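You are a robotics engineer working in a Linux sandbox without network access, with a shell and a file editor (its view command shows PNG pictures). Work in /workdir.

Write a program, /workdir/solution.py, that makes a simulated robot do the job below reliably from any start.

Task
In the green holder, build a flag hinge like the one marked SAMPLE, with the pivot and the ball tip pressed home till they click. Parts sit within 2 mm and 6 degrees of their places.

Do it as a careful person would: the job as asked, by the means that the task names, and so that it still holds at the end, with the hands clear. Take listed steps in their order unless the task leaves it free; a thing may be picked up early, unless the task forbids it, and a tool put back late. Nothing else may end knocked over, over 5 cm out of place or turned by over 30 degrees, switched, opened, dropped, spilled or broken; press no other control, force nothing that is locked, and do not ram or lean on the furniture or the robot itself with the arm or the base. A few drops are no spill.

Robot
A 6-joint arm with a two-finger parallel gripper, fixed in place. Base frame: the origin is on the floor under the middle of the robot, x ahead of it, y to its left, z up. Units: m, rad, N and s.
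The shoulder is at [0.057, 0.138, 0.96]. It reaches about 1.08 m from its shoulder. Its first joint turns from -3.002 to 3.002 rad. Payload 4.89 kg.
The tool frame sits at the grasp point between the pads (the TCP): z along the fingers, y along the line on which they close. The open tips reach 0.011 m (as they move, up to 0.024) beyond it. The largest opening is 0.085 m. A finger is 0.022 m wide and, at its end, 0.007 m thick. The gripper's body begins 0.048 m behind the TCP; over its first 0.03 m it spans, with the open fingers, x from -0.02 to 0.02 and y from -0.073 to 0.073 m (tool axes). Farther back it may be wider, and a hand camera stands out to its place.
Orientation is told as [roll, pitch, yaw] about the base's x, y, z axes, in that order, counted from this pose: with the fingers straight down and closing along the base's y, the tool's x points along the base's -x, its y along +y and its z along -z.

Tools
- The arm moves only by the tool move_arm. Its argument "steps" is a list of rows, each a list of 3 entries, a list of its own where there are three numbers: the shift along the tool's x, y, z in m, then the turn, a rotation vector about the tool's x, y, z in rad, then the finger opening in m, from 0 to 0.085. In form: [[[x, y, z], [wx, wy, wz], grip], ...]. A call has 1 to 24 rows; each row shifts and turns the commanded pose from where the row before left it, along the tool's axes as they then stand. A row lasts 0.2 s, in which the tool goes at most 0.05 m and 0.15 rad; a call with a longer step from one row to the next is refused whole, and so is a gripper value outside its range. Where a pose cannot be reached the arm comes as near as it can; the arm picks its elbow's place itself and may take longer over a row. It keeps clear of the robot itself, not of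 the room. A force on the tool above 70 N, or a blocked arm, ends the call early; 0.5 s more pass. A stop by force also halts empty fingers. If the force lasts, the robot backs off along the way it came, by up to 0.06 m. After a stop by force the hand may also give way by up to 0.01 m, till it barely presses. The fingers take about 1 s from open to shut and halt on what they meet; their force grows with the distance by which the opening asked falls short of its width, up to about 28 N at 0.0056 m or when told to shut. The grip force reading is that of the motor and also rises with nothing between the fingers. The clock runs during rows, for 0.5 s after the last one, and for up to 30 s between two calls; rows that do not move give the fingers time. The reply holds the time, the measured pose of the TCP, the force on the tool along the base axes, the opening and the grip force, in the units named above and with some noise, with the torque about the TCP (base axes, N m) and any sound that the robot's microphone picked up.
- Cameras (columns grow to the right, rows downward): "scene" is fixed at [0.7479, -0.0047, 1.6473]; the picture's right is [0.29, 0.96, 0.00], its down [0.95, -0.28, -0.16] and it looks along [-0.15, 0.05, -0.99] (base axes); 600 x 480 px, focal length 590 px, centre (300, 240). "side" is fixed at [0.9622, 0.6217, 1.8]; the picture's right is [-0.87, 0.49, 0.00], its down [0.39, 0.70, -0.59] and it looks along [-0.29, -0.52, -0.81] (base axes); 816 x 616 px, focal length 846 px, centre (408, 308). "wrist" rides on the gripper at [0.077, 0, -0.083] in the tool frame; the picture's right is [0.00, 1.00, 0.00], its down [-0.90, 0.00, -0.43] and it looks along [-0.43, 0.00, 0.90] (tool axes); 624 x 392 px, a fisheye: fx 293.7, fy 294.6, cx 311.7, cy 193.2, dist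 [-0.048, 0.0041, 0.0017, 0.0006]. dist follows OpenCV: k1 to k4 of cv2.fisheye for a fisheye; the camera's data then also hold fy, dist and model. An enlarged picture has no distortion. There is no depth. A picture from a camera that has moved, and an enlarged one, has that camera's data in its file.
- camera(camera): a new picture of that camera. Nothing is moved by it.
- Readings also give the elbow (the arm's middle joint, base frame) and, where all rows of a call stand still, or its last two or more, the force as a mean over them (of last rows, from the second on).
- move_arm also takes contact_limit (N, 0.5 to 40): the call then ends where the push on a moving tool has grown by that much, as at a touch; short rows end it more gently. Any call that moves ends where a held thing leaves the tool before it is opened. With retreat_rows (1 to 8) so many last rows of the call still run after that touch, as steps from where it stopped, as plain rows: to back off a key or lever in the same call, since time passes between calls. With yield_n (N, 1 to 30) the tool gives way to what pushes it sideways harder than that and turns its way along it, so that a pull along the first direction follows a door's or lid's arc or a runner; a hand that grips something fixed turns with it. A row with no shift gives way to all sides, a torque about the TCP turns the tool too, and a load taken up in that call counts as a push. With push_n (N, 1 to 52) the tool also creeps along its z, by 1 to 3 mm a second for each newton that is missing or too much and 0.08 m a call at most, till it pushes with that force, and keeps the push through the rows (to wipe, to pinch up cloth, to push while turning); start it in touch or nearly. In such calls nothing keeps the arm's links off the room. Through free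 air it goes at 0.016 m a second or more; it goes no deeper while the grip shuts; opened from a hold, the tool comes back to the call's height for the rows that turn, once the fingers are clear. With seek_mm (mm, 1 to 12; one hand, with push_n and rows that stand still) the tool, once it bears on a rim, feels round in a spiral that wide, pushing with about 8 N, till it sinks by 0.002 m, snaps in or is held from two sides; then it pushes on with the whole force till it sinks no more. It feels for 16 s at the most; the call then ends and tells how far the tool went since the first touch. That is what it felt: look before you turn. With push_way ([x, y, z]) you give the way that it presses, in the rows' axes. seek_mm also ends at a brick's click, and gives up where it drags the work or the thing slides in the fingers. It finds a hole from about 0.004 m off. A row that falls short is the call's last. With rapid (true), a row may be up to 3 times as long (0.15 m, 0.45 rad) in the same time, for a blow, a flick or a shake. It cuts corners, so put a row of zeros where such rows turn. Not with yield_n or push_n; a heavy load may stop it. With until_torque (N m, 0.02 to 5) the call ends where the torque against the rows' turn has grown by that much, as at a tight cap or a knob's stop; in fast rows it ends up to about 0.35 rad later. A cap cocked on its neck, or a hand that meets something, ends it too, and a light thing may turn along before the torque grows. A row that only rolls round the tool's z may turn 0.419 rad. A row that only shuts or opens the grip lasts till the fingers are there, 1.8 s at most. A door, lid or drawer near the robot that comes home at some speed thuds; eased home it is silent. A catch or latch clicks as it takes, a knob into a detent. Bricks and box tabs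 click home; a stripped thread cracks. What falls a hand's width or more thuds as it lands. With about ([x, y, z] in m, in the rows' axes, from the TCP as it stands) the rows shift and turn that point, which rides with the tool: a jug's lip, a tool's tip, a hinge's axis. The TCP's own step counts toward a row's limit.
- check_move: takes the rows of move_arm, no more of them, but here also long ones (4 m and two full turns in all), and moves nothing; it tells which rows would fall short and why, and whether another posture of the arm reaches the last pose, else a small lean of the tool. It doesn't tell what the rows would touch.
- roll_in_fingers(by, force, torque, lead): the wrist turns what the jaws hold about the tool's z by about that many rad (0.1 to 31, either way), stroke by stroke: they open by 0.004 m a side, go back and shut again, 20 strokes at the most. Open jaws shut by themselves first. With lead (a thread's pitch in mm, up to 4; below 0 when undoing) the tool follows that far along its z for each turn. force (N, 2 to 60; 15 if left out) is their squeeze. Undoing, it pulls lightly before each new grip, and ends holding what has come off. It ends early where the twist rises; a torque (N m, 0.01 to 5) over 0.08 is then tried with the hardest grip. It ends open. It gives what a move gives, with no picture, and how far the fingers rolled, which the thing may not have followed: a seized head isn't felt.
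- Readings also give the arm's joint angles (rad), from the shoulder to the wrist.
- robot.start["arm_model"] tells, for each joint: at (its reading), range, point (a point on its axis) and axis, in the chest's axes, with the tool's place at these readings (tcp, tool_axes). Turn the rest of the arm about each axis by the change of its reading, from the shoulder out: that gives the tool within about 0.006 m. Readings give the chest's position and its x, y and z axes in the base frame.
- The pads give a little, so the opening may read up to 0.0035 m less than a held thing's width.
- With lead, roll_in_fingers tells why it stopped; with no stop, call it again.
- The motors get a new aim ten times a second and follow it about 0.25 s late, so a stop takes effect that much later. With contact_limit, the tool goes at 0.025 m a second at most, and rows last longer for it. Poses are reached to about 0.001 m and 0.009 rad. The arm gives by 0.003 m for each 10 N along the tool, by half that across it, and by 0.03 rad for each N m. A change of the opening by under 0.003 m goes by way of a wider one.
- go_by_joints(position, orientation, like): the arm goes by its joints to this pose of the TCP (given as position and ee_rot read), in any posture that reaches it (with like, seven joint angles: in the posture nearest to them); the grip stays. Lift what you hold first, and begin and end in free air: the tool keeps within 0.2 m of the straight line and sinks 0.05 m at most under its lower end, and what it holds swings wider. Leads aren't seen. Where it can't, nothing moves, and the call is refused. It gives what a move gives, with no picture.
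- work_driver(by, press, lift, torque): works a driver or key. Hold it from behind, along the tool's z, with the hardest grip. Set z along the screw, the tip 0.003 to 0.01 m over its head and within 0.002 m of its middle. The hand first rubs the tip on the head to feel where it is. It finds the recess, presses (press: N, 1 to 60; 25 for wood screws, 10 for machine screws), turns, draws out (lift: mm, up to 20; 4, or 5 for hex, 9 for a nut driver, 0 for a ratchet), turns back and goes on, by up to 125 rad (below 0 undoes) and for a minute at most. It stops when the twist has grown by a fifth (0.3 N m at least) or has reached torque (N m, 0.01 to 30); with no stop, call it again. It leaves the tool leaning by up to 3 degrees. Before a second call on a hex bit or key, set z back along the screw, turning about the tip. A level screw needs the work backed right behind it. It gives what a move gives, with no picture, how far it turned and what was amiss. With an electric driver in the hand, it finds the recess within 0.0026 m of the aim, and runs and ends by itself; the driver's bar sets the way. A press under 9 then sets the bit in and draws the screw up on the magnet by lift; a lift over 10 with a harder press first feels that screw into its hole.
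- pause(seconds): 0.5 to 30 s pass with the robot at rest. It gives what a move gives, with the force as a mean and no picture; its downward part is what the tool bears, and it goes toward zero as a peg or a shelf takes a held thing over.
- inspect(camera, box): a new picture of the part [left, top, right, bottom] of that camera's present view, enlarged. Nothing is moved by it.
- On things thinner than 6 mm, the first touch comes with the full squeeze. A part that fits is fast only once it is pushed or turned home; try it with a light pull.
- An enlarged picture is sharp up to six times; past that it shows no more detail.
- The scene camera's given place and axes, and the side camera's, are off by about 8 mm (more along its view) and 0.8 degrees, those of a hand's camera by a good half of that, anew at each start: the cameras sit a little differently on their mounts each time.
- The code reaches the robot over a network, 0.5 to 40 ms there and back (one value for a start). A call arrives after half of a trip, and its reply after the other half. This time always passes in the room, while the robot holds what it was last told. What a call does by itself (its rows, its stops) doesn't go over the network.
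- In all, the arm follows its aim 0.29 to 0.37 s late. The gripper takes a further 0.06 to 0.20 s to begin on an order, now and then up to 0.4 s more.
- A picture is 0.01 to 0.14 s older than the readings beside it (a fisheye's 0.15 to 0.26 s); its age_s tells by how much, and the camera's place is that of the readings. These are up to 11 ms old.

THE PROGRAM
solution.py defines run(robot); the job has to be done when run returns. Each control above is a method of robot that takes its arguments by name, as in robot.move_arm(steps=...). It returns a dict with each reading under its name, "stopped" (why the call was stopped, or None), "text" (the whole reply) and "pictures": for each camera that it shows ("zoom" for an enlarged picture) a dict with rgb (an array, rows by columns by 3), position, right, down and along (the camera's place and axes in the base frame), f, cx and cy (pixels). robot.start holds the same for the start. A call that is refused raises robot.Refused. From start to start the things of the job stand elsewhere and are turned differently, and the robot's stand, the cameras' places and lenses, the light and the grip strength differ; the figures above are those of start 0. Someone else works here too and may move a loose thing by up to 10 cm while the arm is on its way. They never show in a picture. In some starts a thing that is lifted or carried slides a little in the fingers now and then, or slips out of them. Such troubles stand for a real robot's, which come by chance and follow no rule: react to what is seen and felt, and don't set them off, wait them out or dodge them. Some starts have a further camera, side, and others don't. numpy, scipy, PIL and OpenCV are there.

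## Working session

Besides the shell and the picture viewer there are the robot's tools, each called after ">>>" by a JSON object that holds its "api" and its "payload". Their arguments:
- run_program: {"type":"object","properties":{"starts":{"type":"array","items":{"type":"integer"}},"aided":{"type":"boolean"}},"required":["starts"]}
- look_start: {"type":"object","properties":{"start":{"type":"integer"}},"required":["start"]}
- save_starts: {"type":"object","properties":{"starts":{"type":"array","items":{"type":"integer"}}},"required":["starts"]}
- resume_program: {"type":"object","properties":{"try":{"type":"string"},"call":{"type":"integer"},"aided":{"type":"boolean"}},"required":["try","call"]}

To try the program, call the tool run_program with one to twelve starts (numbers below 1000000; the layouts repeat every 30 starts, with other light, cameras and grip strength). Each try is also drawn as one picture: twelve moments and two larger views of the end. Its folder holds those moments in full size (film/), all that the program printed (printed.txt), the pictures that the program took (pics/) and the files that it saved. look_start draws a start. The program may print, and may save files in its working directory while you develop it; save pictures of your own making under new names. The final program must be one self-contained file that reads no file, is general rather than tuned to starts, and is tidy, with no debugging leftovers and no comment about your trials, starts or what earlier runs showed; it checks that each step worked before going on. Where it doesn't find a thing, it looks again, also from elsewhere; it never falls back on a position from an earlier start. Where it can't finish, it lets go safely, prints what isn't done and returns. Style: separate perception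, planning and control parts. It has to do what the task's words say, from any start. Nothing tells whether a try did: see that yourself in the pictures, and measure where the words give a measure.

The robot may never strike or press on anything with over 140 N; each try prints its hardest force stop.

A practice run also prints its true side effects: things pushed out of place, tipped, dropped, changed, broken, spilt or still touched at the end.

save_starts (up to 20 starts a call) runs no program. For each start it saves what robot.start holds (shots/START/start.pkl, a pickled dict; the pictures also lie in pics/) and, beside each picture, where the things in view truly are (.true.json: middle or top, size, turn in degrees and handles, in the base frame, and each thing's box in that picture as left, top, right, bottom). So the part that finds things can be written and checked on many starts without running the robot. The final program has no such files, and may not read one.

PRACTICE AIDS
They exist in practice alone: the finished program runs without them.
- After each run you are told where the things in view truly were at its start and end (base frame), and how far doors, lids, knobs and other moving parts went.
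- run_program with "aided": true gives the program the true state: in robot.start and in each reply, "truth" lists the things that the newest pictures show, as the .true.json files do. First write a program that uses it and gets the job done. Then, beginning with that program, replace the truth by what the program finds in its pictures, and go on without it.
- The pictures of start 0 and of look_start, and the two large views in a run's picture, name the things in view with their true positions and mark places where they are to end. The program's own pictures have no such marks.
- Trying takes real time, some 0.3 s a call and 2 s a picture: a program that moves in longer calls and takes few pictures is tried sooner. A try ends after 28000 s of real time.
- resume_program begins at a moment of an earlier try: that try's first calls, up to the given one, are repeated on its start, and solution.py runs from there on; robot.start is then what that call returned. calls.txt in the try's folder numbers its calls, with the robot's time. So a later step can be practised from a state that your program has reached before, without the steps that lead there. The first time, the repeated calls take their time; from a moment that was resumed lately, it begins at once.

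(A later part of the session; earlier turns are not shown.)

```bash
cd /workdir; cat dev/s00_head.py dev/s01_models.py
```

```text
"""Builds a flag hinge in the green holder.

From the bottom up the hinge is: short wing, pivot (pressed home), washer, ball race, washer,
long wing (its leaf opposite the short one) and ball tip (pressed home).

The file has five parts: geometry and part models, perception, planning, control, and the job.
Lengths are in metres; a pose is a 4 x 4 matrix in the robot's base frame.
"""
import functools
import itertools

import cv2
import numpy as np
from scipy import ndimage
from scipy.optimize import least_squares
from scipy.spatial.transform import Rotation

MM = 1e-3
EX, EY, EZ = np.eye(3)


class Trouble(Exception):
    """A step did not work out; the caller may look again and retry."""


# ======================================================================================
# Geometry and part models
# ======================================================================================

def unit(v):
    v = np.asarray(v, float)
    return v / np.maximum(np.linalg.norm(v, axis=-1, keepdims=True), 1e-12)


def turn(vector):
    """Rotation matrix of a rotation vector."""
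    return cv2.Rodrigues(np.array(vector, float))[0]


def turn_vector(rotation):
    return Rotation.from_matrix(rotation).as_rotvec()


def pose(rotation=None, at=(0, 0, 0)):
    out = np.eye(4)
    if rotation is not None:
        out[:3, :3] = rotation
    out[:3, 3] = at
    return out


def inverse(p):
    return pose(p[:3, :3].T, -p[:3, :3].T @ p[:3, 3])


def carry(p, points):
    """The points, given in the frame p, in the frame that p is given in."""
    return np.asarray(points, float) @ p[:3, :3].T + p[:3, 3]


def shifted(p, by):
    return pose(p[:3, :3], p[:3, 3] + by)


def frame(z, x):
    """Rotation with this z axis whose x axis is as near to x as can be."""
    z = unit(z)
    x = unit(np.asarray(x, float) - z * np.dot(x, z))
    return np.column_stack([x, np.cross(z, x), z])


def level(angle):
    return np.array([np.cos(angle), np.sin(angle), 0.0])


def heading(v):
    return float(np.arctan2(v[1], v[0]))


def wrap(angle):
    return (angle + np.pi) % (2 * np.pi) - np.pi


def angle_between(a, b):
    return float(np.arccos(np.clip(np.dot(unit(a), unit(b)), -1, 1)))


def tilt(p):
    return angle_between(p[:3, 2], EZ)


def gap(a, b):
    """Distance and angle between two poses."""
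    return (float(np.linalg.norm(a[:3, 3] - b[:3, 3])),
            float(np.linalg.norm(turn_vector(a[:3, :3].T @ b[:3, :3]))))


def between(a, b, share):
    rotation = a[:3, :3] @ turn(share * turn_vector(a[:3, :3].T @ b[:3, :3]))
    return pose(rotation, a[:3, 3] + share * (b[:3, 3] - a[:3, 3]))


class Shape:
    """A rigid thing in its own frame, described in millimetres.

    It holds sampled edges with the normals of the faces that meet there, turned surfaces whose
    outlines depend on the viewpoint, and convex solids for hiding edges and keeping clear.
    """

    def __init__(self, name, spacing=1.5):
        self.name = name
        self.spacing = spacing
        self.edges = np.zeros((0, 4, 3))    # point, tangent and two face normals
        self.sharp = np.zeros(0, bool)      # a rounded edge shows only as an outline
        self.cones = []                     # r0, z0, r1, z1 about the z axis
        self.balls = []                     # radius, height of the centre
        self.solids = []                    # outward normals, offsets, centre, bounding radius
        self.skin = np.zeros((0, 3))        # points spread over the surface

    def _add_edges(self, points, tangents, first, second, sharp=True):
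        self.sharp = np.append(self.sharp, [sharp] * len(points))
        rows = np.broadcast_arrays(points * MM, unit(tangents), unit(first), unit(second))
        self.edges = np.concatenate([self.edges, np.stack(rows, axis=1)])

    def _add_solid(self, normals, offsets, skin):
        centre = (skin.min(0) + skin.max(0)) / 2
        radius = np.linalg.norm(skin - centre, axis=1).max()
        self.solids.append((np.array(normals, float), np.array(offsets, float) * MM,
                            centre * MM, radius * MM))
        self.skin = np.concatenate([self.skin, skin * MM])

    def line(self, a, b, first, second):
        a, b = np.array(a, float), np.array(b, float)
        count = max(2, round(np.linalg.norm(b - a) / self.spacing))
        share = (np.arange(count)[:, None] + 0.5) / count
        self._add_edges(a + share * (b - a), b - a, first, second)
        return self

    def circle(self, radius, centre, first, second, axis=EZ, sharp=True):
        """A round edge; the face normals are given as (outward, along the axis)."""
        count = max(10, round(2 * np.pi * radius / (0.7 * self.spacing)))
        angles = (np.arange(count) + 0.5) * 2 * np.pi / count
        out = np.column_stack([np.cos(angles), np.sin(angles), 0 * angles]) @ frame(axis, EX).T
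        self._add_edges(np.array(centre, float) + radius * out, np.cross(axis, out),
                        first[0] * out + first[1] * axis, second[0] * out + second[1] * axis, sharp)
        return self

    def rod(self, radius, z0, z1, x=0.0, y=0.0):
        """A solid cylinder along z."""
        out = np.array([level(a) for a in np.arange(16) * np.pi / 8])
        heights = np.linspace(z0, z1, int((z1 - z0) / 6) + 2)
        skin = np.concatenate([radius * out + [x, y, z] for z in heights])
        self._add_solid([*out, EZ, -EZ], [*(radius + out @ [x, y, 0]), z1, -z0], skin)
        return self

    def block(self, xs, ys, zs):
        """A solid box."""
        axes = [np.linspace(a, b, int((b - a) / 6) + 2) for a, b in (xs, ys, zs)]
        grid = np.stack(np.meshgrid(*axes), -1).reshape(-1, 3)
        low, high = np.array([xs, ys, zs], float).T
        outer = (np.isclose(grid, low) | np.isclose(grid, high)).any(axis=1)
        self._add_solid([*np.eye(3), *-np.eye(3)], [*high, *-low], grid[outer])
        return self

    def box(self, xs, ys, zs, without=()):
        """A solid box with its edges, less those of the faces named like '-z' in without."""
        spans = np.array([xs, ys, zs], float)
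        for i, j in ((0, 1), (0, 2), (1, 2)):
            for u, v in itertools.product((0, 1), repeat=2):
                if {"-+"[u] + "xyz"[i], "-+"[v] + "xyz"[j]} & set(without):
                    continue
                ends = spans.T.copy()
                ends[:, i], ends[:, j] = spans[i, u], spans[j, v]
                self.line(*ends, np.eye(3)[i] * (2 * u - 1), np.eye(3)[j] * (2 * v - 1))
        return self.block(xs, ys, zs)

    def turned(self, profile, rounded=False):
        """The edges and outlines of a profile of (radius, z), run with the material on its left."""
        profile = np.array(profile, float)
        steps = np.diff(profile, axis=0)
        normals = unit(np.column_stack([steps[:, 1], -steps[:, 0]]))
        for i in range(1, len(profile) - 1):
            first, second = normals[i - 1:i + 1]
            sharp = not rounded or min(first[0], second[0]) < 0.5
            self.circle(profile[i, 0], (0, 0, profile[i, 1]), first, second, sharp=sharp)
        for i, step in enumerate(steps):
            if step[1] > 2.5:
                self.cones.append(np.concatenate(profile[i:i + 2]) * MM)
        return self

    def ball(self, radius, z):
        self.balls.append((radius * MM, z * MM))
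        out = unit([d for d in itertools.product((-1, 0, 1), repeat=3) if any(d)])
        self._add_solid(out, 0.96 * radius + out[:, 2] * z, radius * out + [0, 0, z])
        return self

    def bounds(self):
        """The middle of the finished shape and its radius about that."""
        middle = (self.skin.min(0) + self.skin.max(0)) / 2
        return middle, float(np.linalg.norm(self.skin - middle, axis=1).max())

    def outline(self, eye):
        """Points and tangents of the edges and outlines that face an eye in the shape's frame."""
        rays = unit(eye - self.edges[:, 0])
        faces = np.einsum("ij,ikj->ik", rays, self.edges[:, 2:])
        facing = (faces.max(axis=1) > 0.06) & (self.sharp | (faces.min(axis=1) < 0))
        points, tangents = [self.edges[facing, 0]], [self.edges[facing, 1]]
        away, bearing = np.hypot(eye[0], eye[1]), heading(eye)
        for r0, z0, r1, z1 in self.cones:
            grazing = r0 + (r1 - r0) * (eye[2] - z0) / (z1 - z0)
            if abs(grazing) < 0.95 * away:
                count = max(2, round((z1 - z0) / MM / self.spacing))
                share = (np.arange(count)[:, None] + 0.5) / count
                for side in (-1, 1):
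                    out = level(bearing + side * np.arccos(grazing / away))
                    a, b = r0 * out + z0 * EZ, r1 * out + z1 * EZ
                    points.append(a + share * (b - a))
                    tangents.append(np.tile(unit(b - a), (count, 1)))
        for radius, z in self.balls:
            ray = eye - z * EZ
            sine = radius / np.linalg.norm(ray)
            axes = frame(ray, np.cross(ray, [0.3, 0.5, 0.1]))
            angles = np.arange(0, 2 * np.pi, 0.7 * self.spacing * MM / radius)
            out = np.column_stack([np.cos(angles), np.sin(angles)]) @ axes[:, :2].T
            points.append(z * EZ + radius * (sine * axes[:, 2] + np.sqrt(1 - sine ** 2) * out))
            tangents.append(np.cross(axes[:, 2], out))
        return np.concatenate(points), np.concatenate(tangents)

    def hides(self, points, eye, shrink):
        """Which points the solids, made smaller by shrink, hide from the eye (own frame)."""
        hidden = np.zeros(len(points), bool)
        rays = eye - points
        for normals, offsets, centre, radius in self.solids:
            if (normals @ eye - offsets).max() < 12 * MM:
                continue    # the camera's own housing
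            near = np.flatnonzero(np.linalg.norm(np.cross(unit(rays), centre - points), axis=1) < radius)
            room = offsets - shrink - points[near] @ normals.T
            rate = rays[near] @ normals.T
            limit = room / np.where(np.abs(rate) < 1e-12, 1e-12, rate)
            enter = np.where(rate <= -1e-12, limit, 0).max(axis=1, initial=0)
            leave = np.where(rate > -1e-12, limit, 1).min(axis=1, initial=1)
            hidden[near[enter < leave]] = True
        return hidden

    def distance(self, points):
        """Lower bound of each point's distance from the solids (own frame); negative inside."""
        return np.min([(points @ n.T - d).max(axis=1) for n, d, _, _ in self.solids], axis=0)


class Body:
    """A shape at a pose.

    If it was fitted to pictures, so many points of its outline should be visible in them, and
    its quality is the share of those at which they do show an edge.
    """

    def __init__(self, shape, where, quality=0.0, visible=0):
        self.shape, self.pose, self.quality, self.visible = shape, where, quality, visible

    @property
    def evidence(self):
        """How much the pictures speak for this pose; parts that it would hide count for nothing."""
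        return (self.quality - 0.4) * self.visible

    @property
    def at(self):
        return self.pose[:3, 3]

    @property
    def middle(self):
        return carry(self.pose, self.shape.bounds[0])

    @property
    def radius(self):
        return self.shape.bounds[1]

    def skin(self):
        return carry(self.pose, self.shape.skin)

    def distance(self, points):
        return self.shape.distance(carry(inverse(self.pose), points))

    def turned(self, vector, about):
        """The body turned by a rotation vector about a point, both given in its own frame."""
        rotation = turn(vector)
        return Body(self.shape, self.pose @ pose(rotation, about - rotation @ about))

    def within(self, outer):
        """The body, given in the frame outer, in the frame that outer is given in."""
        return Body(self.shape, outer @ self.pose, self.quality, self.visible)


KNUCKLE = 46            # height of a wing's knuckle, mm
BORE_FLOOR = 12         # height of the bottom of the short wing's blind bore, mm
PIVOT_LENGTH = 105
BOARD_TOP = 10          # thickness of the wooden boards, mm
HOLDER_FLOOR = 8        # thickness of the holder's base, mm
HOLDER_WALL = 16


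def wing_shape(name, length, leaf, holes, blind):
    """Knuckle along z from its lower end, leaf along x."""
    mouth = [(6.25, KNUCKLE), (5.25, KNUCKLE - 1), (5.25, KNUCKLE - 2)]
    foot = [(0, 0)] if blind else [(r, KNUCKLE - z) for r, z in mouth[::-1]]
    shape = Shape(name).turned([*foot, (10, 0), (10, KNUCKLE), *mouth]).rod(10, 0, KNUCKLE)
    shape.box((10, length), (-2, 2), leaf, without=["-x"])
    for (x, z), side in itertools.product(holes, (-1, 1)):
        shape.circle(2.9, (x, 2 * side, z), (0, side), (0, side), EY)
    if blind:
        shape.circle(10, (0, 0, BORE_FLOOR - 1), (1, 0), (1, 0))
    return shape


def ring_shape(name, radius, height):
    profile = [(5.25, 1), (5.8, 0), (radius, 0), (radius, height), (5.8, height), (5.25, height - 1)]
    return Shape(name, 1.0).turned(profile).rod(radius, 0, height)


def pivot_shape():
    shape = Shape("pivot").turned([(0, 0), (3.8, 0), (5, 1.2), (5, 94), (4.3, 95), (0, 95)], rounded=True)
    shape.turned([(3.5, 95), (3.5, 103.7), (2.3, PIVOT_LENGTH), (0, PIVOT_LENGTH)], rounded=True)
    return shape.rod(5, 0, 95).rod(3.5, 95, PIVOT_LENGTH)


def tip_shape():
    shape = Shape("ball tip", 1.0).turned([(3.7, 1), (4.4, 0), (10, 0), (10, 9.7), (8, 11.2)])
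    return shape.rod(10, 0, 10).ball(9, 21.3)


def holder_shape():
    """Origin on the floor of the pocket under the knuckle's axis, x along the leaf's slot."""
    shape = Shape("holder", 2.0).box((-41.8, 79.8), (-23.8, 23.8), (-HOLDER_FLOOR, 0))
    wall = (0, HOLDER_WALL + 0.2)
    for side in (-1, 1):
        shape.box((-10.25, 10.25), sorted((12.4 * side, 18 * side)), wall, without=["-z"])
        shape.box((22.3, 48.4), sorted((4.35 * side, 18 * side)), wall, without=["-z"])
        shape.box(sorted((19 + 31.5 * side, 19 + 37 * side)), (-18, 18), wall, without=["-z"])
        for x0, x1 in ((-18, 10), (22, 56)):
            shape.line((x0, 18 * side, 0), (x1, 18 * side, 0), side * EY, side * EY)
        shape.line((19 + 37 * side, -18, 0), (19 + 37 * side, 18, 0), side * EX, side * EX)
        bolt = [[19 + 50.1 * side, 0, 4] + 6.1 * level(np.pi * (2 * i + 1) / 6) for i in range(7)]
        for a, b in itertools.pairwise(bolt):
            shape.line(a, b, EZ, EZ)
        shape.rod(6, 0, 4, x=19 + 50.1 * side)
    return shape


RING_PEGS = [(-46, -22, 20), (0, -22, 20), (46, -22, 20)]     # seats on the parts board, mm
PIVOT_SOCKET = (-35, 27, BOARD_TOP)


def parts_board_shape():
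    shape = Shape("parts board", 3.0).box((-70, 70), (-50, 50), (0, BOARD_TOP), without=["-z"])
    shape.box((-50, -20), (12, 42), (BOARD_TOP, 45.3), without=["-z"])
    for x, y, z in RING_PEGS:
        shape.rod(7, BOARD_TOP, z, x, y)
    return shape


def peg_board_shape():
    """Origin on the bench under the board's one peg."""
    shape = Shape("peg board", 3.0).box((-97, 27), (-74, 26), (0, BOARD_TOP), without=["-z"])
    return shape.turned([(4.5, BOARD_TOP), (4.5, 36), (0, 36)]).rod(4.5, BOARD_TOP, 36)


def sample_shape():
    """Origin on the bench under the hinge's axis, x along the short wing's leaf."""
    foot = 30
    shape = Shape("sample", 3.0).box((-80, 57), (-20, 20), (0, foot), without=["-z"])
    shape.turned([(10, foot), (10, foot + 116), (8, foot + 117.5)]).rod(10, foot, foot + 116)
    shape.box((10, 48), (-2, 2), (foot, foot + 46), without=["-x", "-z"])
    shape.box((-78, -10), (-2, 2), (foot + 64, foot + 102), without=["+x"])
    return shape.ball(9, foot + 127.3)


SHORT = wing_shape("short wing", 48, (0, KNUCKLE), [(34.2, 12), (34.2, 34)], blind=True)
LONG = wing_shape("long wing", 78, (4, 42), [(30.2, 23), (64.4, 13), (64.4, 33)], blind=False)
WASHER = ring_shape("washer", 9.85, 3)
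RACE = ring_shape("ball race", 10, 7.6)
PIVOT = pivot_shape()
TIP = tip_shape()
HOLDER = holder_shape()
PARTS_BOARD = parts_board_shape()
PEG_BOARD = peg_board_shape()
SAMPLE = sample_shape()
WINGS = (SHORT, LONG)
RINGS = (WASHER, RACE)
ROUND = (WASHER, RACE, PIVOT, TIP)
PRESSED = (PIVOT, TIP)
PARTS = (*WINGS, *ROUND)

# The hinge from the bottom up: each part with the height of its lower end in the holder, mm.
HINGE = [(SHORT, 0), (PIVOT, BORE_FLOOR), (WASHER, 46), (RACE, 49), (WASHER, 57), (LONG, 60),
         (TIP, 107)]

WIDEST = 0.085          # largest finger opening
PAD = 11                # half the width of a finger, mm


def finger_reach(opening):
    """How far the finger tips stand out beyond the TCP."""
    return np.sqrt(57.15 ** 2 - max(opening / MM / 2 - 6.2, 0) ** 2) * MM - 33.15 * MM


@functools.lru_cache(maxsize=None)
def hand_shape(opening_mm):
    """The gripper with its camera and the last link of the arm, in the tool frame."""
    tip, half = finger_reach(opening_mm * MM) / MM, opening_mm / 2
    shape = Shape("hand")
    for side in (-1, 1):
        def across(inner, outer):
            return sorted((side * inner, side * outer))
        shape.block((-PAD, PAD), across(half, half + 7), (tip - 38, tip))
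        shape.block((-8, 8), across(half + 7, half + 13), (tip - 38, tip - 7))
        shape.block((-18, 18), across(half + 2, half + 29), (tip - 56, tip - 38))
    shape.block((-20, 20), (-58 - half * 0.4, 58 + half * 0.4), (-100, -48))
    shape.block((-55, -30), (-16, 16), (-126, -84)).block((38, 101), (-16, 16), (-132, -84))
    return shape.rod(40, -215, -100)


def hand(tool, opening):
    return Body(hand_shape(round(opening / MM)), tool)
```

```bash
cd /workdir; cat dev/s02_fit.py
```

```text
# ======================================================================================
# Perception: pictures, and fitting shapes to their edges
# ======================================================================================

NOMINAL_MOUNT = pose(frame([-0.4303, 0, 0.9027], EY), [0.0769, 0, -0.0829])
BINS = 8                # number of edge directions that are told apart
PICTURE_JITTER = 0.12 * MM


class Mount:
    """The wrist camera's pose in the tool frame; all its pictures share one."""

    def __init__(self):
        self.pose = NOMINAL_MOUNT.copy()


def gradients(rgb, blur):
    """Colour structure tensor (xx, xy, yy) and the strength that counts as an edge."""
    smooth = cv2.GaussianBlur(rgb.astype(np.float32), (0, 0), blur)
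    gx, gy = (cv2.Sobel(smooth, cv2.CV_32F, *d, scale=0.125) for d in ((1, 0), (0, 1)))
    tensor = np.dstack([(gx * gx).mean(2), (gx * gy).mean(2), (gy * gy).mean(2)])
    strength = np.sqrt(tensor[::3, ::3, 0] + tensor[::3, ::3, 2])
    return tensor, max(1.3, 2.2 * float(np.median(strength[strength > 0.01])))


def edge_maps(rgb, tolerance, valid=None):
    """For each edge direction, how near each pixel is to such an edge (0 to 255)."""
    tensor, floor = gradients(rgb, 0.8)
    xx, xy, yy = cv2.split(tensor)
    strength = np.sqrt(xx + yy)
    angle = 0.5 * np.arctan2(2 * xy, xx - yy)
    steps = [(16 * strength * f(angle)).astype(np.int16) for f in (np.cos, np.sin)]
    ridge = cv2.Canny(*steps, 16 * floor, 16 * floor, L2gradient=True) > 0
    ridge &= strength > 1.5 * cv2.GaussianBlur(strength, (0, 0), 4) - 6
    if valid is not None:
        ridge &= valid
    maps = np.zeros((BINS, *ridge.shape), np.uint8)
    for k in range(BINS):
        along = ridge & (np.abs(np.cos(angle - k * np.pi / BINS)) > np.cos(0.85 * np.pi / BINS))
        for edges, worth in ((along, 150), (along & (strength > 2.5 * floor), 255)):
            away = cv2.distanceTransform((~edges).astype(np.uint8), cv2.DIST_L2, 3)
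            near = worth * np.clip(1 - (np.minimum(away, tolerance) / tolerance) ** 2, 0, 1)
            maps[k] = np.maximum(maps[k], near.astype(np.uint8))
    return maps


def direction_bin(normals):
    return np.round(np.arctan2(normals[:, 1], normals[:, 0]) * BINS / np.pi).astype(int) % BINS


class View:
    """An undistorted picture from the wrist camera."""

    def __init__(self, picture, tool, opening, mount):
        self.rgb, self.f = picture["rgb"], picture["f"]
        self.centre = np.array([picture["cx"], picture["cy"]]) - 0.5
        self.size = np.array(self.rgb.shape[1::-1])
        self.tool, self.opening, self.mount = tool, opening, mount
        self.hand = hand(tool, opening)
        self.tensor, self.floor = gradients(self.rgb, 0.9)
        self._maps = {}

    @property
    def eye(self):
        return self.tool @ self.mount.pose

    def project(self, points):
        local = carry(inverse(self.eye), points)
        return self.f * local[..., :2] / np.maximum(local[..., 2:], 1e-3) + self.centre

    def inside(self, pixels, margin=2):
        return ((pixels > margin) & (pixels < self.size - 1 - margin)).all(axis=-1)

    def scale(self, point):
        """Pixels per metre at a point."""
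        return self.f / max(carry(inverse(self.eye), point)[2], 1e-3)

    def unhidden(self, points, others):
        eye = self.eye[:3, 3]
        seen = np.ones(len(points), bool)
        for other in (self.hand, *others):
            back = inverse(other.pose)
            shrink = -0.2 * MM if other is self.hand else 0.6 * MM
            seen &= ~other.shape.hides(carry(back, points), carry(back, eye), shrink)
        return seen

    def outline(self, body, others=()):
        """The body's visible edge points (own frame), their pixels and their picture normals."""
        eye = carry(inverse(body.pose), self.eye[:3, 3])
        points, tangents = body.shape.outline(eye)
        world = carry(body.pose, points)
        pixels = self.project(world)
        step = self.project(world + MM * tangents @ body.pose[:3, :3].T) - pixels
        keep = self.inside(pixels) & (np.linalg.norm(step, axis=1) > 0.2 * MM * self.scale(body.at))
        keep[keep] = ~body.shape.hides(points[keep], eye, 1.1 * MM)
        keep[keep] = self.unhidden(world[keep], others)
        return points[keep], pixels[keep], unit(step[keep])[:, ::-1] * [-1, 1]

    def edges_across(self, pixels, normals, reach):
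        """Offsets and weights of the three best edges along each normal, within reach pixels."""
        steps = np.arange(-int(reach) - 1, int(reach) + 2)
        grid = (pixels[:, None] + steps[:, None] * normals[:, None]).astype(np.float32)
        xx, xy, yy = cv2.split(cv2.remap(self.tensor, grid, None, cv2.INTER_LINEAR))
        nx, ny = normals[:, :1], normals[:, 1:]
        across = nx * nx * xx + 2 * nx * ny * xy + ny * ny * yy
        strength = np.sqrt(np.maximum(across - 3 * (xx + yy - across), 0))
        before, here, after = strength[:, :-2], strength[:, 1:-1], strength[:, 2:]
        peak = (here >= before) & (here > after) & (here > self.floor)
        offset = steps[1:-1] + 0.5 * (before - after) / np.minimum(before - 2 * here + after, -1e-6)
        weight = np.where(peak, np.minimum(here / (10 * self.floor), 1) ** 0.6, 0)
        best = np.argsort(-weight * np.exp(-(steps[1:-1] / reach) ** 2), axis=1)[:, :3]
        weight = np.take_along_axis(weight, best, 1)
        return np.where(weight > 0, np.take_along_axis(offset, best, 1), 0), weight

    def maps(self, point, tolerance):
        """Edge maps for things near a point, and the factor by which they are reduced."""
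        scale = self.scale(point)
        factor = min(1.0, round(2.5 / (scale * MM), 1) or 0.1)
        key = factor, max(2, round(tolerance * scale * factor))
        if key not in self._maps:
            small = cv2.resize(self.rgb, None, fx=factor, fy=factor, interpolation=cv2.INTER_AREA)
            self._maps[key] = edge_maps(small, key[1])
        return self._maps[key], factor

    def colours(self, points, others=()):
        """The colours at those of the points that are in view."""
        pixels = self.project(points)
        pixels = np.round(pixels[self.inside(pixels) & self.unhidden(points, others)]).astype(int)
        return self.rgb[pixels[:, 1], pixels[:, 0]].astype(float)


def shift_scores(views, body, shifts, others=(), tolerance=1.2 * MM):
    """For each shift of the body, the share of its outline that falls on edges; and its length."""
    total, visible = np.zeros(len(shifts)), 0
    for view in views:
        points, _, normals = view.outline(body, others)
        if len(points) < 8:
            continue
        pick = np.linspace(0, len(points) - 1, min(len(points), 140)).astype(int)
        maps, factor = view.maps(body.middle, tolerance)
        pixels = (view.project(carry(body.pose, points[pick]) + shifts[:, None]) + 0.5) * factor
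        pixels = np.clip(pixels.astype(int), 0, np.array(maps.shape[:0:-1]) - 1)
        hits = maps[direction_bin(normals[pick]), pixels[..., 1], pixels[..., 0]]
        total += len(points) * hits.mean(axis=1) / 255
        visible += len(points)
    return total / max(visible, 1), visible


def lattice(spans, step, axes=np.eye(3)):
    """Shifts on a grid that runs from -span to span along each of the axes (columns)."""
    ticks = [np.arange(-int(span / step), int(span / step) + 1) * step for span in spans]
    return np.stack(np.meshgrid(*ticks), -1).reshape(-1, 3) @ axes.T


def best_shift(views, body, shifts, others=()):
    scores, visible = shift_scores(views, body, shifts, others)
    best = int(np.argmax(scores - 2 * np.linalg.norm(shifts, axis=1)))
    return Body(body.shape, shifted(body.pose, shifts[best]), float(scores[best]), visible)


class Matches:
    """Edge points of a body in one view, with the picture's edges near them."""

    def __init__(self, view, body, reach, others=()):
        self.view = view
        self.points, self.pixels, self.normals = view.outline(body, others)
        self.scale = view.scale(body.middle)
        self.reach = max(2.5, reach * self.scale)
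        self.offsets = self.weights = np.zeros((0, 3))
        if len(self.points):
            self.offsets, self.weights = view.edges_across(self.pixels, self.normals, self.reach)

    def pull(self, where, jitter, sharpness):
        """Residuals (pixels), their weights, and their gradients by the points' places."""
        eye = self.view.eye
        world = carry(where, self.points)
        local = carry(inverse(eye), world)
        moved = self.view.project(world) + jitter * self.scale - self.pixels
        misses = (moved * self.normals).sum(axis=1)[:, None] - self.offsets
        spread = max(0.6, self.reach / sharpness)
        belief = self.weights * np.exp(-0.5 * (misses / spread) ** 2)
        total = belief.sum(axis=1) + 1e-12
        residuals = (belief * misses).sum(axis=1) / total
        weights = total / (total + 0.15) / (4 * spread ** 2)
        depthwise = -(self.normals * local[:, :2]).sum(axis=1) / local[:, 2]
        slopes = np.column_stack([self.normals, depthwise]) * (self.view.f / local[:, 2:])
        return world, residuals, weights, slopes @ eye[:3, :3].T

    def support(self):
        """How many of the points have an edge right at them."""
        close = np.abs(self.offsets) < max(1.2, 0.3 * MM * self.scale)
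        return float(np.minimum((self.weights * close).max(axis=1, initial=0) * 2.5, 1).sum())


class Doubt:
    """How far a body may be from its guessed pose: along and about three axes (columns).

    The axes meet at a point of the body (own frame), by default its middle.
    """

    def __init__(self, along, about, axes=np.eye(3), point=None):
        self.axes, self.point = axes, point
        self.weights = 1 / np.concatenate([np.broadcast_to(along, 3), np.broadcast_to(about, 3)]) ** 2

    def centre(self, body):
        return body.middle if self.point is None else carry(body.pose, self.point)


def adjust(matches, body, guess, doubt, jitters, mount=None, sharpness=(2, 2.5, 3, 4, 5)):
    """Gauss-Newton steps on the body's pose, each picture's small jitter and perhaps the mount."""
    size = 12 + jitters.size
    prior = np.concatenate([doubt.weights, [(8 * MM) ** -2] * 3, [0.015 ** -2] * 3,
                            [PICTURE_JITTER ** -2] * jitters.size])
    for sharp in sharpness:
        middle = doubt.centre(body)
        state = np.zeros(size)
        state[:3] = (middle - doubt.centre(guess)) @ doubt.axes
        state[3:6] = turn_vector(body.pose[:3, :3] @ guess.pose[:3, :3].T) @ doubt.axes
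        state[12:] = jitters.ravel()
        if mount:
            error = inverse(NOMINAL_MOUNT) @ mount.pose
            state[6:12] = [*error[:3, 3], *turn_vector(error[:3, :3])]
        normal, right = np.diag(prior), -prior * state
        for i, match in enumerate(matches):
            world, residuals, weights, slopes = match.pull(body.pose, jitters[i], sharp)
            jacobian = np.zeros((len(world), size))
            jacobian[:, :3] = slopes @ doubt.axes
            jacobian[:, 3:6] = np.cross(world - middle, slopes) @ doubt.axes
            jacobian[:, 12 + 2 * i:14 + 2 * i] = match.normals * match.scale
            if mount:
                eye = match.view.eye
                jacobian[:, 6:9] = -slopes @ eye[:3, :3]
                jacobian[:, 9:12] = -np.cross(world - eye[:3, 3], slopes) @ eye[:3, :3]
            normal += jacobian.T @ (jacobian * weights[:, None])
            right -= jacobian.T @ (weights * residuals)
        step = np.linalg.solve(normal, right)
        rotation = turn(doubt.axes @ step[3:6])
        body = Body(body.shape, pose(rotation @ body.pose[:3, :3],
                                     middle + rotation @ (body.at - middle) + doubt.axes @ step[:3]))
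        jitters += step[12:].reshape(-1, 2)
        if mount:
            mount.pose = mount.pose @ pose(turn(step[9:12]), step[6:9])
    return body


def rated(views, body, others=()):
    """The body with the quality that the views give it."""
    matches = [Matches(view, body, 0.5 * MM, others) for view in views]
    visible = max(sum(len(match.points) for match in matches), 30)
    return Body(body.shape, body.pose, sum(match.support() for match in matches) / visible, visible)


def fit(views, start, doubt, others=(), reaches=(2.0, 1.2, 0.7, 0.5), guess=None):
    """The pose near start at which the shape's outline lies best on the pictures' edges."""
    body, jitters = start, np.zeros((len(views), 2))
    for reach in reaches:
        matches = [Matches(view, body, reach * MM, others) for view in views]
        body = adjust(matches, body, guess or start, doubt, jitters)
    return rated(views, body, others)


def calibrate(views, holders, mount):
    """Sets the mount from the holder as fitted in each view alone; returns the holder."""
    guess = Body(HOLDER, pose(turn(EZ * heading(holders[0].pose[:3, 0])), holders[0].at))
    points = HOLDER.skin[::40]
    pixels = [view.project(carry(holder.pose, points)) for view, holder in zip(views, holders)]

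    def misses(x):
        mount.pose = NOMINAL_MOUNT @ pose(turn(x[3:6]), x[:3])
        world = carry(shifted(guess.pose @ pose(turn(EZ * x[9])), x[6:9]), points)
        return np.concatenate([(view.project(world) - seen).ravel() for view, seen in zip(views, pixels)]
                              + [x[:3] / (4 * MM), x[3:6] / 0.008])

    x = least_squares(misses, np.zeros(10)).x
    misses(x)
    holder = Body(HOLDER, shifted(guess.pose @ pose(turn(EZ * x[9])), x[6:9]))
    doubt, jitters = Doubt(20 * MM, (0.002, 0.002, 0.2)), np.zeros((len(views), 2))
    for reach in (1.2, 0.8, 0.6, 0.5):
        matches = [Matches(view, holder, reach * MM) for view in views]
        holder = adjust(matches, holder, guess, doubt, jitters, mount)
    return rated(views, holder)
```

```bash
cd /workdir; cat dev/s03_find.py
```

```text
# ======================================================================================
# Perception: searching the bench
# ======================================================================================

CELL = 2 * MM
REACH = 1.03            # how far from the robot a part can be taken from the bench


class Layers:
    """The level edges that several views show, laid onto level planes round a point.

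    An edge gathers the votes of all views only on the plane at its true height. The edges that
    earlier views show too are left out.
    """

    def __init__(self, views, centre, half, earlier=()):
        self.height = centre[2]
        self.corner = centre[:2] - half
        self.size = np.round(2 * np.asarray(half) / CELL * np.ones(2)).astype(int)
        self.plans = [self._plan(view) for view in views]
        self.earlier = [self._plan(view) for view in earlier]
        self.layers = {}

    def _plan(self, view):
        """The view's edge maps as if all that it shows lay on the lowest plane."""
        square = np.array([[0, 0], [200, 0], [200, 200], [0, 200]], np.float32)
        foot = view.eye[:3, 3] + view.eye[:3, 2] * (self.height - view.eye[2, 3]) / view.eye[2, 2]
        start = foot[:2] - 0.4
        places = np.column_stack([foot[:2] + (square - 100) * MM, [self.height] * 4])
        warp = cv2.getPerspectiveTransform(square + 300, view.project(places).astype(np.float32))
        smooth = cv2.GaussianBlur(view.rgb, (0, 0), max(0.01, 0.4 * (view.scale(foot) * MM - 1)))
        flags = cv2.WARP_INVERSE_MAP | cv2.INTER_LINEAR
        picture = cv2.warpPerspective(smooth, warp, (800, 800), flags=flags, borderMode=cv2.BORDER_REPLICATE)
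        grid = np.stack([*np.meshgrid(*(start[:, None] + (np.arange(100) * 8 + 3.5) * MM)),
                         np.full((100, 100), self.height)], -1).reshape(-1, 3)
        valid = view.inside(view.project(grid), 6) & view.unhidden(grid, ())
        valid = cv2.resize(valid.reshape(100, 100).astype(np.uint8), (800, 800), interpolation=cv2.INTER_NEAREST)
        maps = edge_maps(picture, 3.5, valid > 0) * valid
        return view.eye[:3, 3], start, np.dstack([*maps, valid])

    def layer(self, step):
        """Votes by edge direction on the plane so many cells above the lowest."""
        if step not in self.layers:
            votes = self._votes(self.plans, step)
            if self.earlier:
                votes -= 0.8 * np.clip(self._votes(self.earlier, step), 0, np.maximum(votes, 0))
            votes = np.moveaxis(votes / 2, 2, 0).astype(np.int8)
            self.layers[step] = np.pad(votes, ((0, 0), (64, 64), (64, 64)))
        return self.layers[step]

    def _votes(self, plans, step):
        total = np.zeros((*self.size[::-1], BINS + 1), np.float32)
        for eye, start, plan in plans:
            spread = (eye[2] - self.height) / (eye[2] - self.height - step * CELL)
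            offset = (eye[:2] + spread * (self.corner - eye[:2]) - start) / MM
            warp = np.column_stack([np.eye(2) * spread * CELL / MM, offset])
            total += cv2.warpAffine(plan, warp, tuple(self.size), flags=cv2.WARP_INVERSE_MAP)
        votes = total[..., :BINS] - 0.6 * total[..., :BINS].mean(axis=2, keepdims=True)
        return votes / (total[..., BINS:] + 0.3)

    def scores(self, body):
        """For each cell, the best score and yaw of the body when it is moved there and turned."""
        eye = carry(inverse(body.pose), body.middle + 0.5 * EZ)
        points, tangents = body.shape.outline(eye)
        keep = (np.abs(tangents @ body.pose[2, :3]) < 0.45) & ~body.shape.hides(points, eye, 1.1 * MM)
        pick = np.flatnonzero(keep)[np.linspace(0, keep.sum() - 1, 70).astype(int)]
        points, tangents = carry(body.pose, points[pick]), tangents[pick] @ body.pose[:3, :3].T
        layers = [self.layer(round(z / CELL)) for z in points[:, 2]]
        is_round = body.shape in ROUND and tilt(body.pose) < 0.1
        count = 1 if is_round else int(2 * np.pi * np.hypot(*points.T[:2]).max() / (4.5 * MM))
        best, yaws = np.zeros(self.size[::-1], np.int16), np.zeros(self.size[::-1], np.float32)
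        width, depth = self.size
        for yaw in np.arange(count) * 2 * np.pi / count:
            cells = np.round(points @ turn(yaw * EZ).T[:, :2] / CELL).astype(int) + 64
            bins = direction_bin(tangents @ turn((yaw + np.pi / 2) * EZ).T)
            total = np.zeros_like(best)
            for layer, k, (x, y) in zip(layers, bins, cells):
                total += layer[k, y:y + depth, x:x + width]
            yaws[total > best] = yaw
            np.maximum(best, total, out=best)
        return best / np.float32(127 * len(points)), yaws

    def guesses(self, shape, count, others=()):
        """The likeliest places of a shape that the other things leave free: standing, and lying."""
        found = []
        for lying in (False, True):
            stances = [body for body in resting(shape) if (abs(body.pose[2, 2]) < 0.7) == lying]
            if stances:
                found += first_free(self._peaks(stances), count, others)
        return found

    def poses(self, shape, count, others):
        """The likeliest poses of a part that may lie or lean in any way."""
        found = []
        for stance in resting(shape) + leaning(shape):
            scores, yaws = self.scores(stance)
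            found.append(self._placed(stance, scores, yaws, *np.unravel_index(scores.argmax(), scores.shape)))
        return first_free(sorted(found, key=lambda body: -body.quality), count, others)

    def _peaks(self, stances):
        scores, yaws = (np.array(part) for part in zip(*map(self.scores, stances)))
        top = scores.max(axis=0)
        peaks = np.argwhere((top == ndimage.maximum_filter(top, 7)) & (top > 0.1))
        for y, x in sorted(peaks, key=lambda cell: -top[tuple(cell)])[:80]:
            k = scores[:, y, x].argmax()
            yield self._placed(stances[k], scores[k], yaws[k], y, x)

    def _placed(self, stance, scores, yaws, y, x):
        place = pose(turn(yaws[y, x] * EZ), [*(self.corner + np.array([x, y]) * CELL), self.height])
        return Body(stance.shape, place @ stance.pose, scores[y, x])


def first_free(guesses, count, others):
    """The first few guesses that are clear of the other things and, if parts, within reach."""
    free = (guess for guess in guesses if not overlaps(guess, others, 4 * MM)
            and (guess.shape not in PARTS or np.hypot(*guess.middle[:2]) < REACH))
    return list(itertools.islice(free, count))


def rested(shape, rotation, lift=0.0):
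    """The shape so turned, with its middle over the origin and its lowest point at z = lift."""
    body = Body(shape, pose(rotation))
    return Body(shape, pose(rotation, [*-body.middle[:2], lift - body.skin()[:, 2].min()]))


def resting(shape):
    """The ways in which a shape may rest on the bench or on a board, apart from its yaw."""
    upright, over = np.eye(3), turn(np.pi * EX)
    lying = [turn(side * np.pi / 2 * EX) for side in (1, -1)]
    if shape is SHORT:
        flat = [upright, over] + [turn(0.167 * EY) @ r for r in lying]
        slanted = [turn(pitch * EY) for pitch in (-0.3, -0.16, 0.16, 0.3)]
    elif shape is LONG:
        flat = [turn(0.058 * EY), turn(0.103 * EY) @ lying[0]]
        slanted = [turn(pitch * EY) for pitch in (-0.17, -0.06, 0.17, 0.28)]
    elif shape in ROUND:
        flat = {PIVOT: [upright, lying[0]], TIP: [upright, turn(1.66 * EX)], RACE: [upright, lying[0]]}.get(shape, [upright])
        slanted = []
    else:
        return [rested(shape, upright)]
    return ([rested(shape, r, lift) for r in flat for lift in (0, BOARD_TOP * MM)]
            + [rested(shape, r) for r in slanted])


def leaning(shape):
    """A part in stances of all kinds, with its lowest point on the bench or on a board."""
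    stances = []
    for polar in np.arange(0.25, 3.0 if shape in (SHORT, PIVOT, TIP) else 1.7, 0.25):
        count = round(22 * np.sin(polar)) if shape in WINGS else 1
        for spin in np.arange(count) * 2 * np.pi / count:
            stances += [rested(shape, turn(polar * EX) @ turn(spin * EZ), lift) for lift in (0, 8 * MM)]
    return stances


def has_colour(views, body, others):
    """Whether the body's upper side shows the colour of its material."""
    skin = body.skin()
    top = skin[skin[:, 2] > skin[:, 2].max() - 3 * MM] if body.shape in RINGS else skin[::5]
    top = top + 0.25 * (body.middle - top) * [1, 1, 0]
    colours = np.concatenate([view.colours(top, others) for view in views])
    if len(colours) < 4:
        return False
    red, green, blue = np.median(colours + 5, axis=0)
    if body.shape is HOLDER:
        return green > 1.2 * red and green > 1.03 * blue
    if body.shape in RINGS:
        return (green > 225 or min(red, green) > 1.35 * blue) == (body.shape is WASHER)
    return True


def overlaps(body, others, depth=2.5 * MM):
    """Whether the body shares its place with one of the others."""
    skin = body.skin()
    inner = np.concatenate([skin, (skin + body.middle) / 2])
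    for other in others:
        apart = np.linalg.norm(other.middle - body.middle)
        if body.shape in ROUND and other.shape in ROUND and apart < 14 * MM:
            return True
        socket = body.shape is PIVOT and other.shape is PARTS_BOARD and tilt(body.pose) < 0.2
        if apart < other.radius + body.radius and not socket and np.mean(other.distance(inner) < -depth) > 0.06:
            return True
    return False


def best(bodies):
    return max(bodies, key=lambda body: body.evidence)


def right_way_round(views, body, others):
    """Settles which end is which, for the shapes whose ends look alike or nearly so."""
    flip = np.pi * (EZ if body.shape is PEG_BOARD else EX)
    other = rated(views, body.turned(flip, body.shape.bounds[0]), others)
    if body.shape in (SHORT, PIVOT, PEG_BOARD):
        return best([body, other])
    return other if body.shape in (LONG, *RINGS) and body.pose[2, 2] < 0 else body


def refit(views, guess, others, **options):
    """Fits a body near a guess. Boards and short round parts that seem level are taken to be so."""
    flat = guess.shape not in PARTS or (guess.shape in (*RINGS, TIP) and tilt(guess.pose) < 0.15)
    if flat:
        rotation = frame(EZ, guess.pose[:3, 0])
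        guess = Body(guess.shape, pose(rotation, guess.middle - rotation @ guess.shape.bounds[0]))
    return fit(views, guess, Doubt((5 * MM, 5 * MM, 3 * MM), (0.004, 0.004, 0.1) if flat else 0.1), others, **options)


def borne_out(views, guesses, others, enough, earlier=()):
    """The guesses that the views, unlike any earlier ones, bear out well enough once fitted."""
    found = []
    for guess in guesses:
        seen = [view for view in views if view.inside(view.project(guess.middle), -20)]
        if seen and not overlaps(guess, others, 4 * MM):
            body = refit(seen, guess, others, reaches=(4, 3, 2, 1.5))
            if (body.quality > max(enough, rated(earlier, body, others).quality + 0.22)
                    and not overlaps(body, others) and has_colour(seen, body, others)):
                found.append(right_way_round(seen, body, others))
    return found


def surest(bodies):
    return max(bodies, key=lambda body: body.quality, default=None)


def places_on(views, board, shape, others):
    """Where the parts board may hold a part of a shape."""
    seats = RING_PEGS if shape in RINGS else [PIVOT_SOCKET] if shape is PIVOT else []
    places = [Body(shape, board.pose @ pose(None, np.array(seat) * MM)) for seat in seats]
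    if shape is TIP:
        middle = Body(TIP, board.pose @ pose(None, BOARD_TOP * MM * EZ))
        shifts = lattice((0.066, 0.046, 0), 2 * MM, board.pose[:3, :3])
        for shift in shifts[np.argsort(-shift_scores(views, middle, shifts)[0])[:400]]:
            place = Body(TIP, shifted(middle.pose, shift))
            if len(places) < 5 and not overlaps(place, [*others, *places]):
                places.append(place)
    return places


SWINGS = [side * angle for angle in (0.08, 0.16, 0.25, 0.36, 0.5, 0.7) for side in (-1, 1)]


def twists(body, angles=(-0.14, -0.07, 0.07, 0.14)):
    """The body as it is and, if it is a wing, turned about its knuckle by each of the angles."""
    return [body] + [body.turned(angle * EZ, np.zeros(3)) for angle in angles if body.shape in WINGS]


def lookalikes(body):
    """Poses in which most of a wing's or the pivot's outline stays where it is."""
    if body.shape is PIVOT:
        return [Body(PIVOT, body.pose @ pose(None, slide * MM * EZ)) for slide in np.arange(-20, 20, 0.8)]
    return twists(body, np.arange(-0.8, 0.8, 0.025))


def best_fit(views, guesses, shifts, refine, others=(), count=3):
    """The best of the guesses once they are shifted onto the edges and refined.

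    A pose that looks much the same is taken instead if the views clearly speak for it.
    """
    def refined(options, shifts, count):
        slid = [best_shift(views, option, shifts, others) for option in options]
        return best(map(refine, sorted(slid, key=lambda body: -body.evidence)[:count]))

    seen = refined(guesses, shifts, count)
    if seen.shape in (*WINGS, PIVOT):
        other = refined(lookalikes(seen), np.zeros((1, 3)), 2)
        return other if other.evidence > seen.evidence + 8 else seen
    return seen


def find_again(views, body, others):
    """The body as the views show it close to where it was; None if it is not there."""
    shifts = lattice((6 * MM, 6 * MM, 0), MM)
    seen = best_fit(views, twists(body), shifts, lambda guess: refit(views, guess, others), others)
    if seen.quality < 0.45 or (seen.quality < 0.85 and not has_colour(views, seen, others)):
        return None
    return right_way_round(views, seen, others) if body.shape in (SHORT, PIVOT) else seen


def find_held(view, held):
    """A part between the pads, in the tool frame, which may have slid or swung since last seen."""
    axes, expected = view.tool[:3, :3], held.within(view.tool)
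    pads = carry(inverse(held.pose), (finger_reach(view.opening) - 6 * MM) * EZ)

    def near(guess):
        doubt = Doubt((0.8 * MM, 0.5 * MM, 4 * MM), (0.03, 0.05, 0.05), axes, pads)
        return fit([view], guess, doubt, guess=Body(held.shape, pose(guess.pose[:3, :3], expected.at)))

    def far(guess):
        return fit([view], guess, Doubt((3 * MM, 0.5 * MM, 3 * MM), 0.07, axes, pads))

    seen = best_fit([view], [expected], lattice((2 * MM, MM, 8 * MM), MM, axes), near)
    if seen.quality < 0.72:
        swung = [twist for angle in (0, *SWINGS) for twist in twists(expected.turned(angle * held.pose[1, :3], pads))]
        other = best_fit([view], swung, lattice((0.024, 0, 0.024), 1.2 * MM, axes), far, count=5)
        seen = other if other.evidence > seen.evidence + 0.08 * seen.visible else seen
    return seen.within(inverse(view.tool)) if seen.quality > 0.45 else None


def find_over(views, seat, others):
    """A part at its seat in the hinge or caught anywhere above it; None if it is not there."""
    def upright(guess):
        return fit(views, guess, Doubt((1.5 * MM, 1.5 * MM, 3 * MM), (0.02, 0.02, 0.1)), others)

    def askew(guess):
        return fit(views, guess, Doubt(3 * MM, 0.1), others)

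    seen = best_fit(views, twists(seat), lattice((MM, MM, 0.04), MM) + 0.032 * EZ, upright, others)
    if seen.quality < 0.65:
        tilted = [seat.turned(angle * axis, np.zeros(3)) for angle in SWINGS[:8] for axis in (EX, EY)]
        other = best_fit(views, tilted, lattice((6 * MM, 6 * MM, 0.03), 1.5 * MM) + 0.03 * EZ, askew, others, 5)
        seen = other if other.quality > seen.quality + 0.12 else seen
    there = seen.quality > 0.55 and seen.at[2] > seat.at[2] - 2 * MM and has_colour(views, seen, others)
    return seen if there else None


def is_over(part, seat, height):
    """Whether a part stands upright on the axis of its seat, less than a height above it."""
    off = part.at - seat.at
    return np.hypot(*off[:2]) < 2 * MM and off[2] < height and tilt(part.pose) < 0.1


class Eyes:
    """Takes enlarged pictures with the wrist camera."""

    def __init__(self, robot, arm):
        self.arm, self.mount = arm, Mount()
        self.lens = robot.start["pictures"]["wrist"]

    def look(self, point, radius):
        """A view of a ball round a point, from where the arm stands."""
        ray = carry(inverse(self.arm.tool @ self.mount.pose), point)
        angle, size = angle_between(ray, EZ), np.array(self.lens["rgb"].shape[1::-1])
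        bent = angle * np.polyval([*self.lens["dist"][::-1], 1], angle ** 2)
        middle = np.array([self.lens["cx"], self.lens["cy"]]) + self.lens["f"] * bent * unit(ray[:2])
        half = np.clip(self.lens["f"] * np.arctan(radius / np.linalg.norm(ray)), 52, 150)
        middle = np.clip(middle, half, size - half)
        box = [int(edge) for edge in (*(middle - half), *(middle + half))]
        picture = self.arm.call("inspect", camera="wrist", box=box)["pictures"]["zoom"]
        rotation = frame(picture["along"], picture["right"]) @ NOMINAL_MOUNT[:3, :3].T
        return View(picture, pose(rotation, self.arm.tool[:3, 3]), self.arm.opening, self.mount)
```

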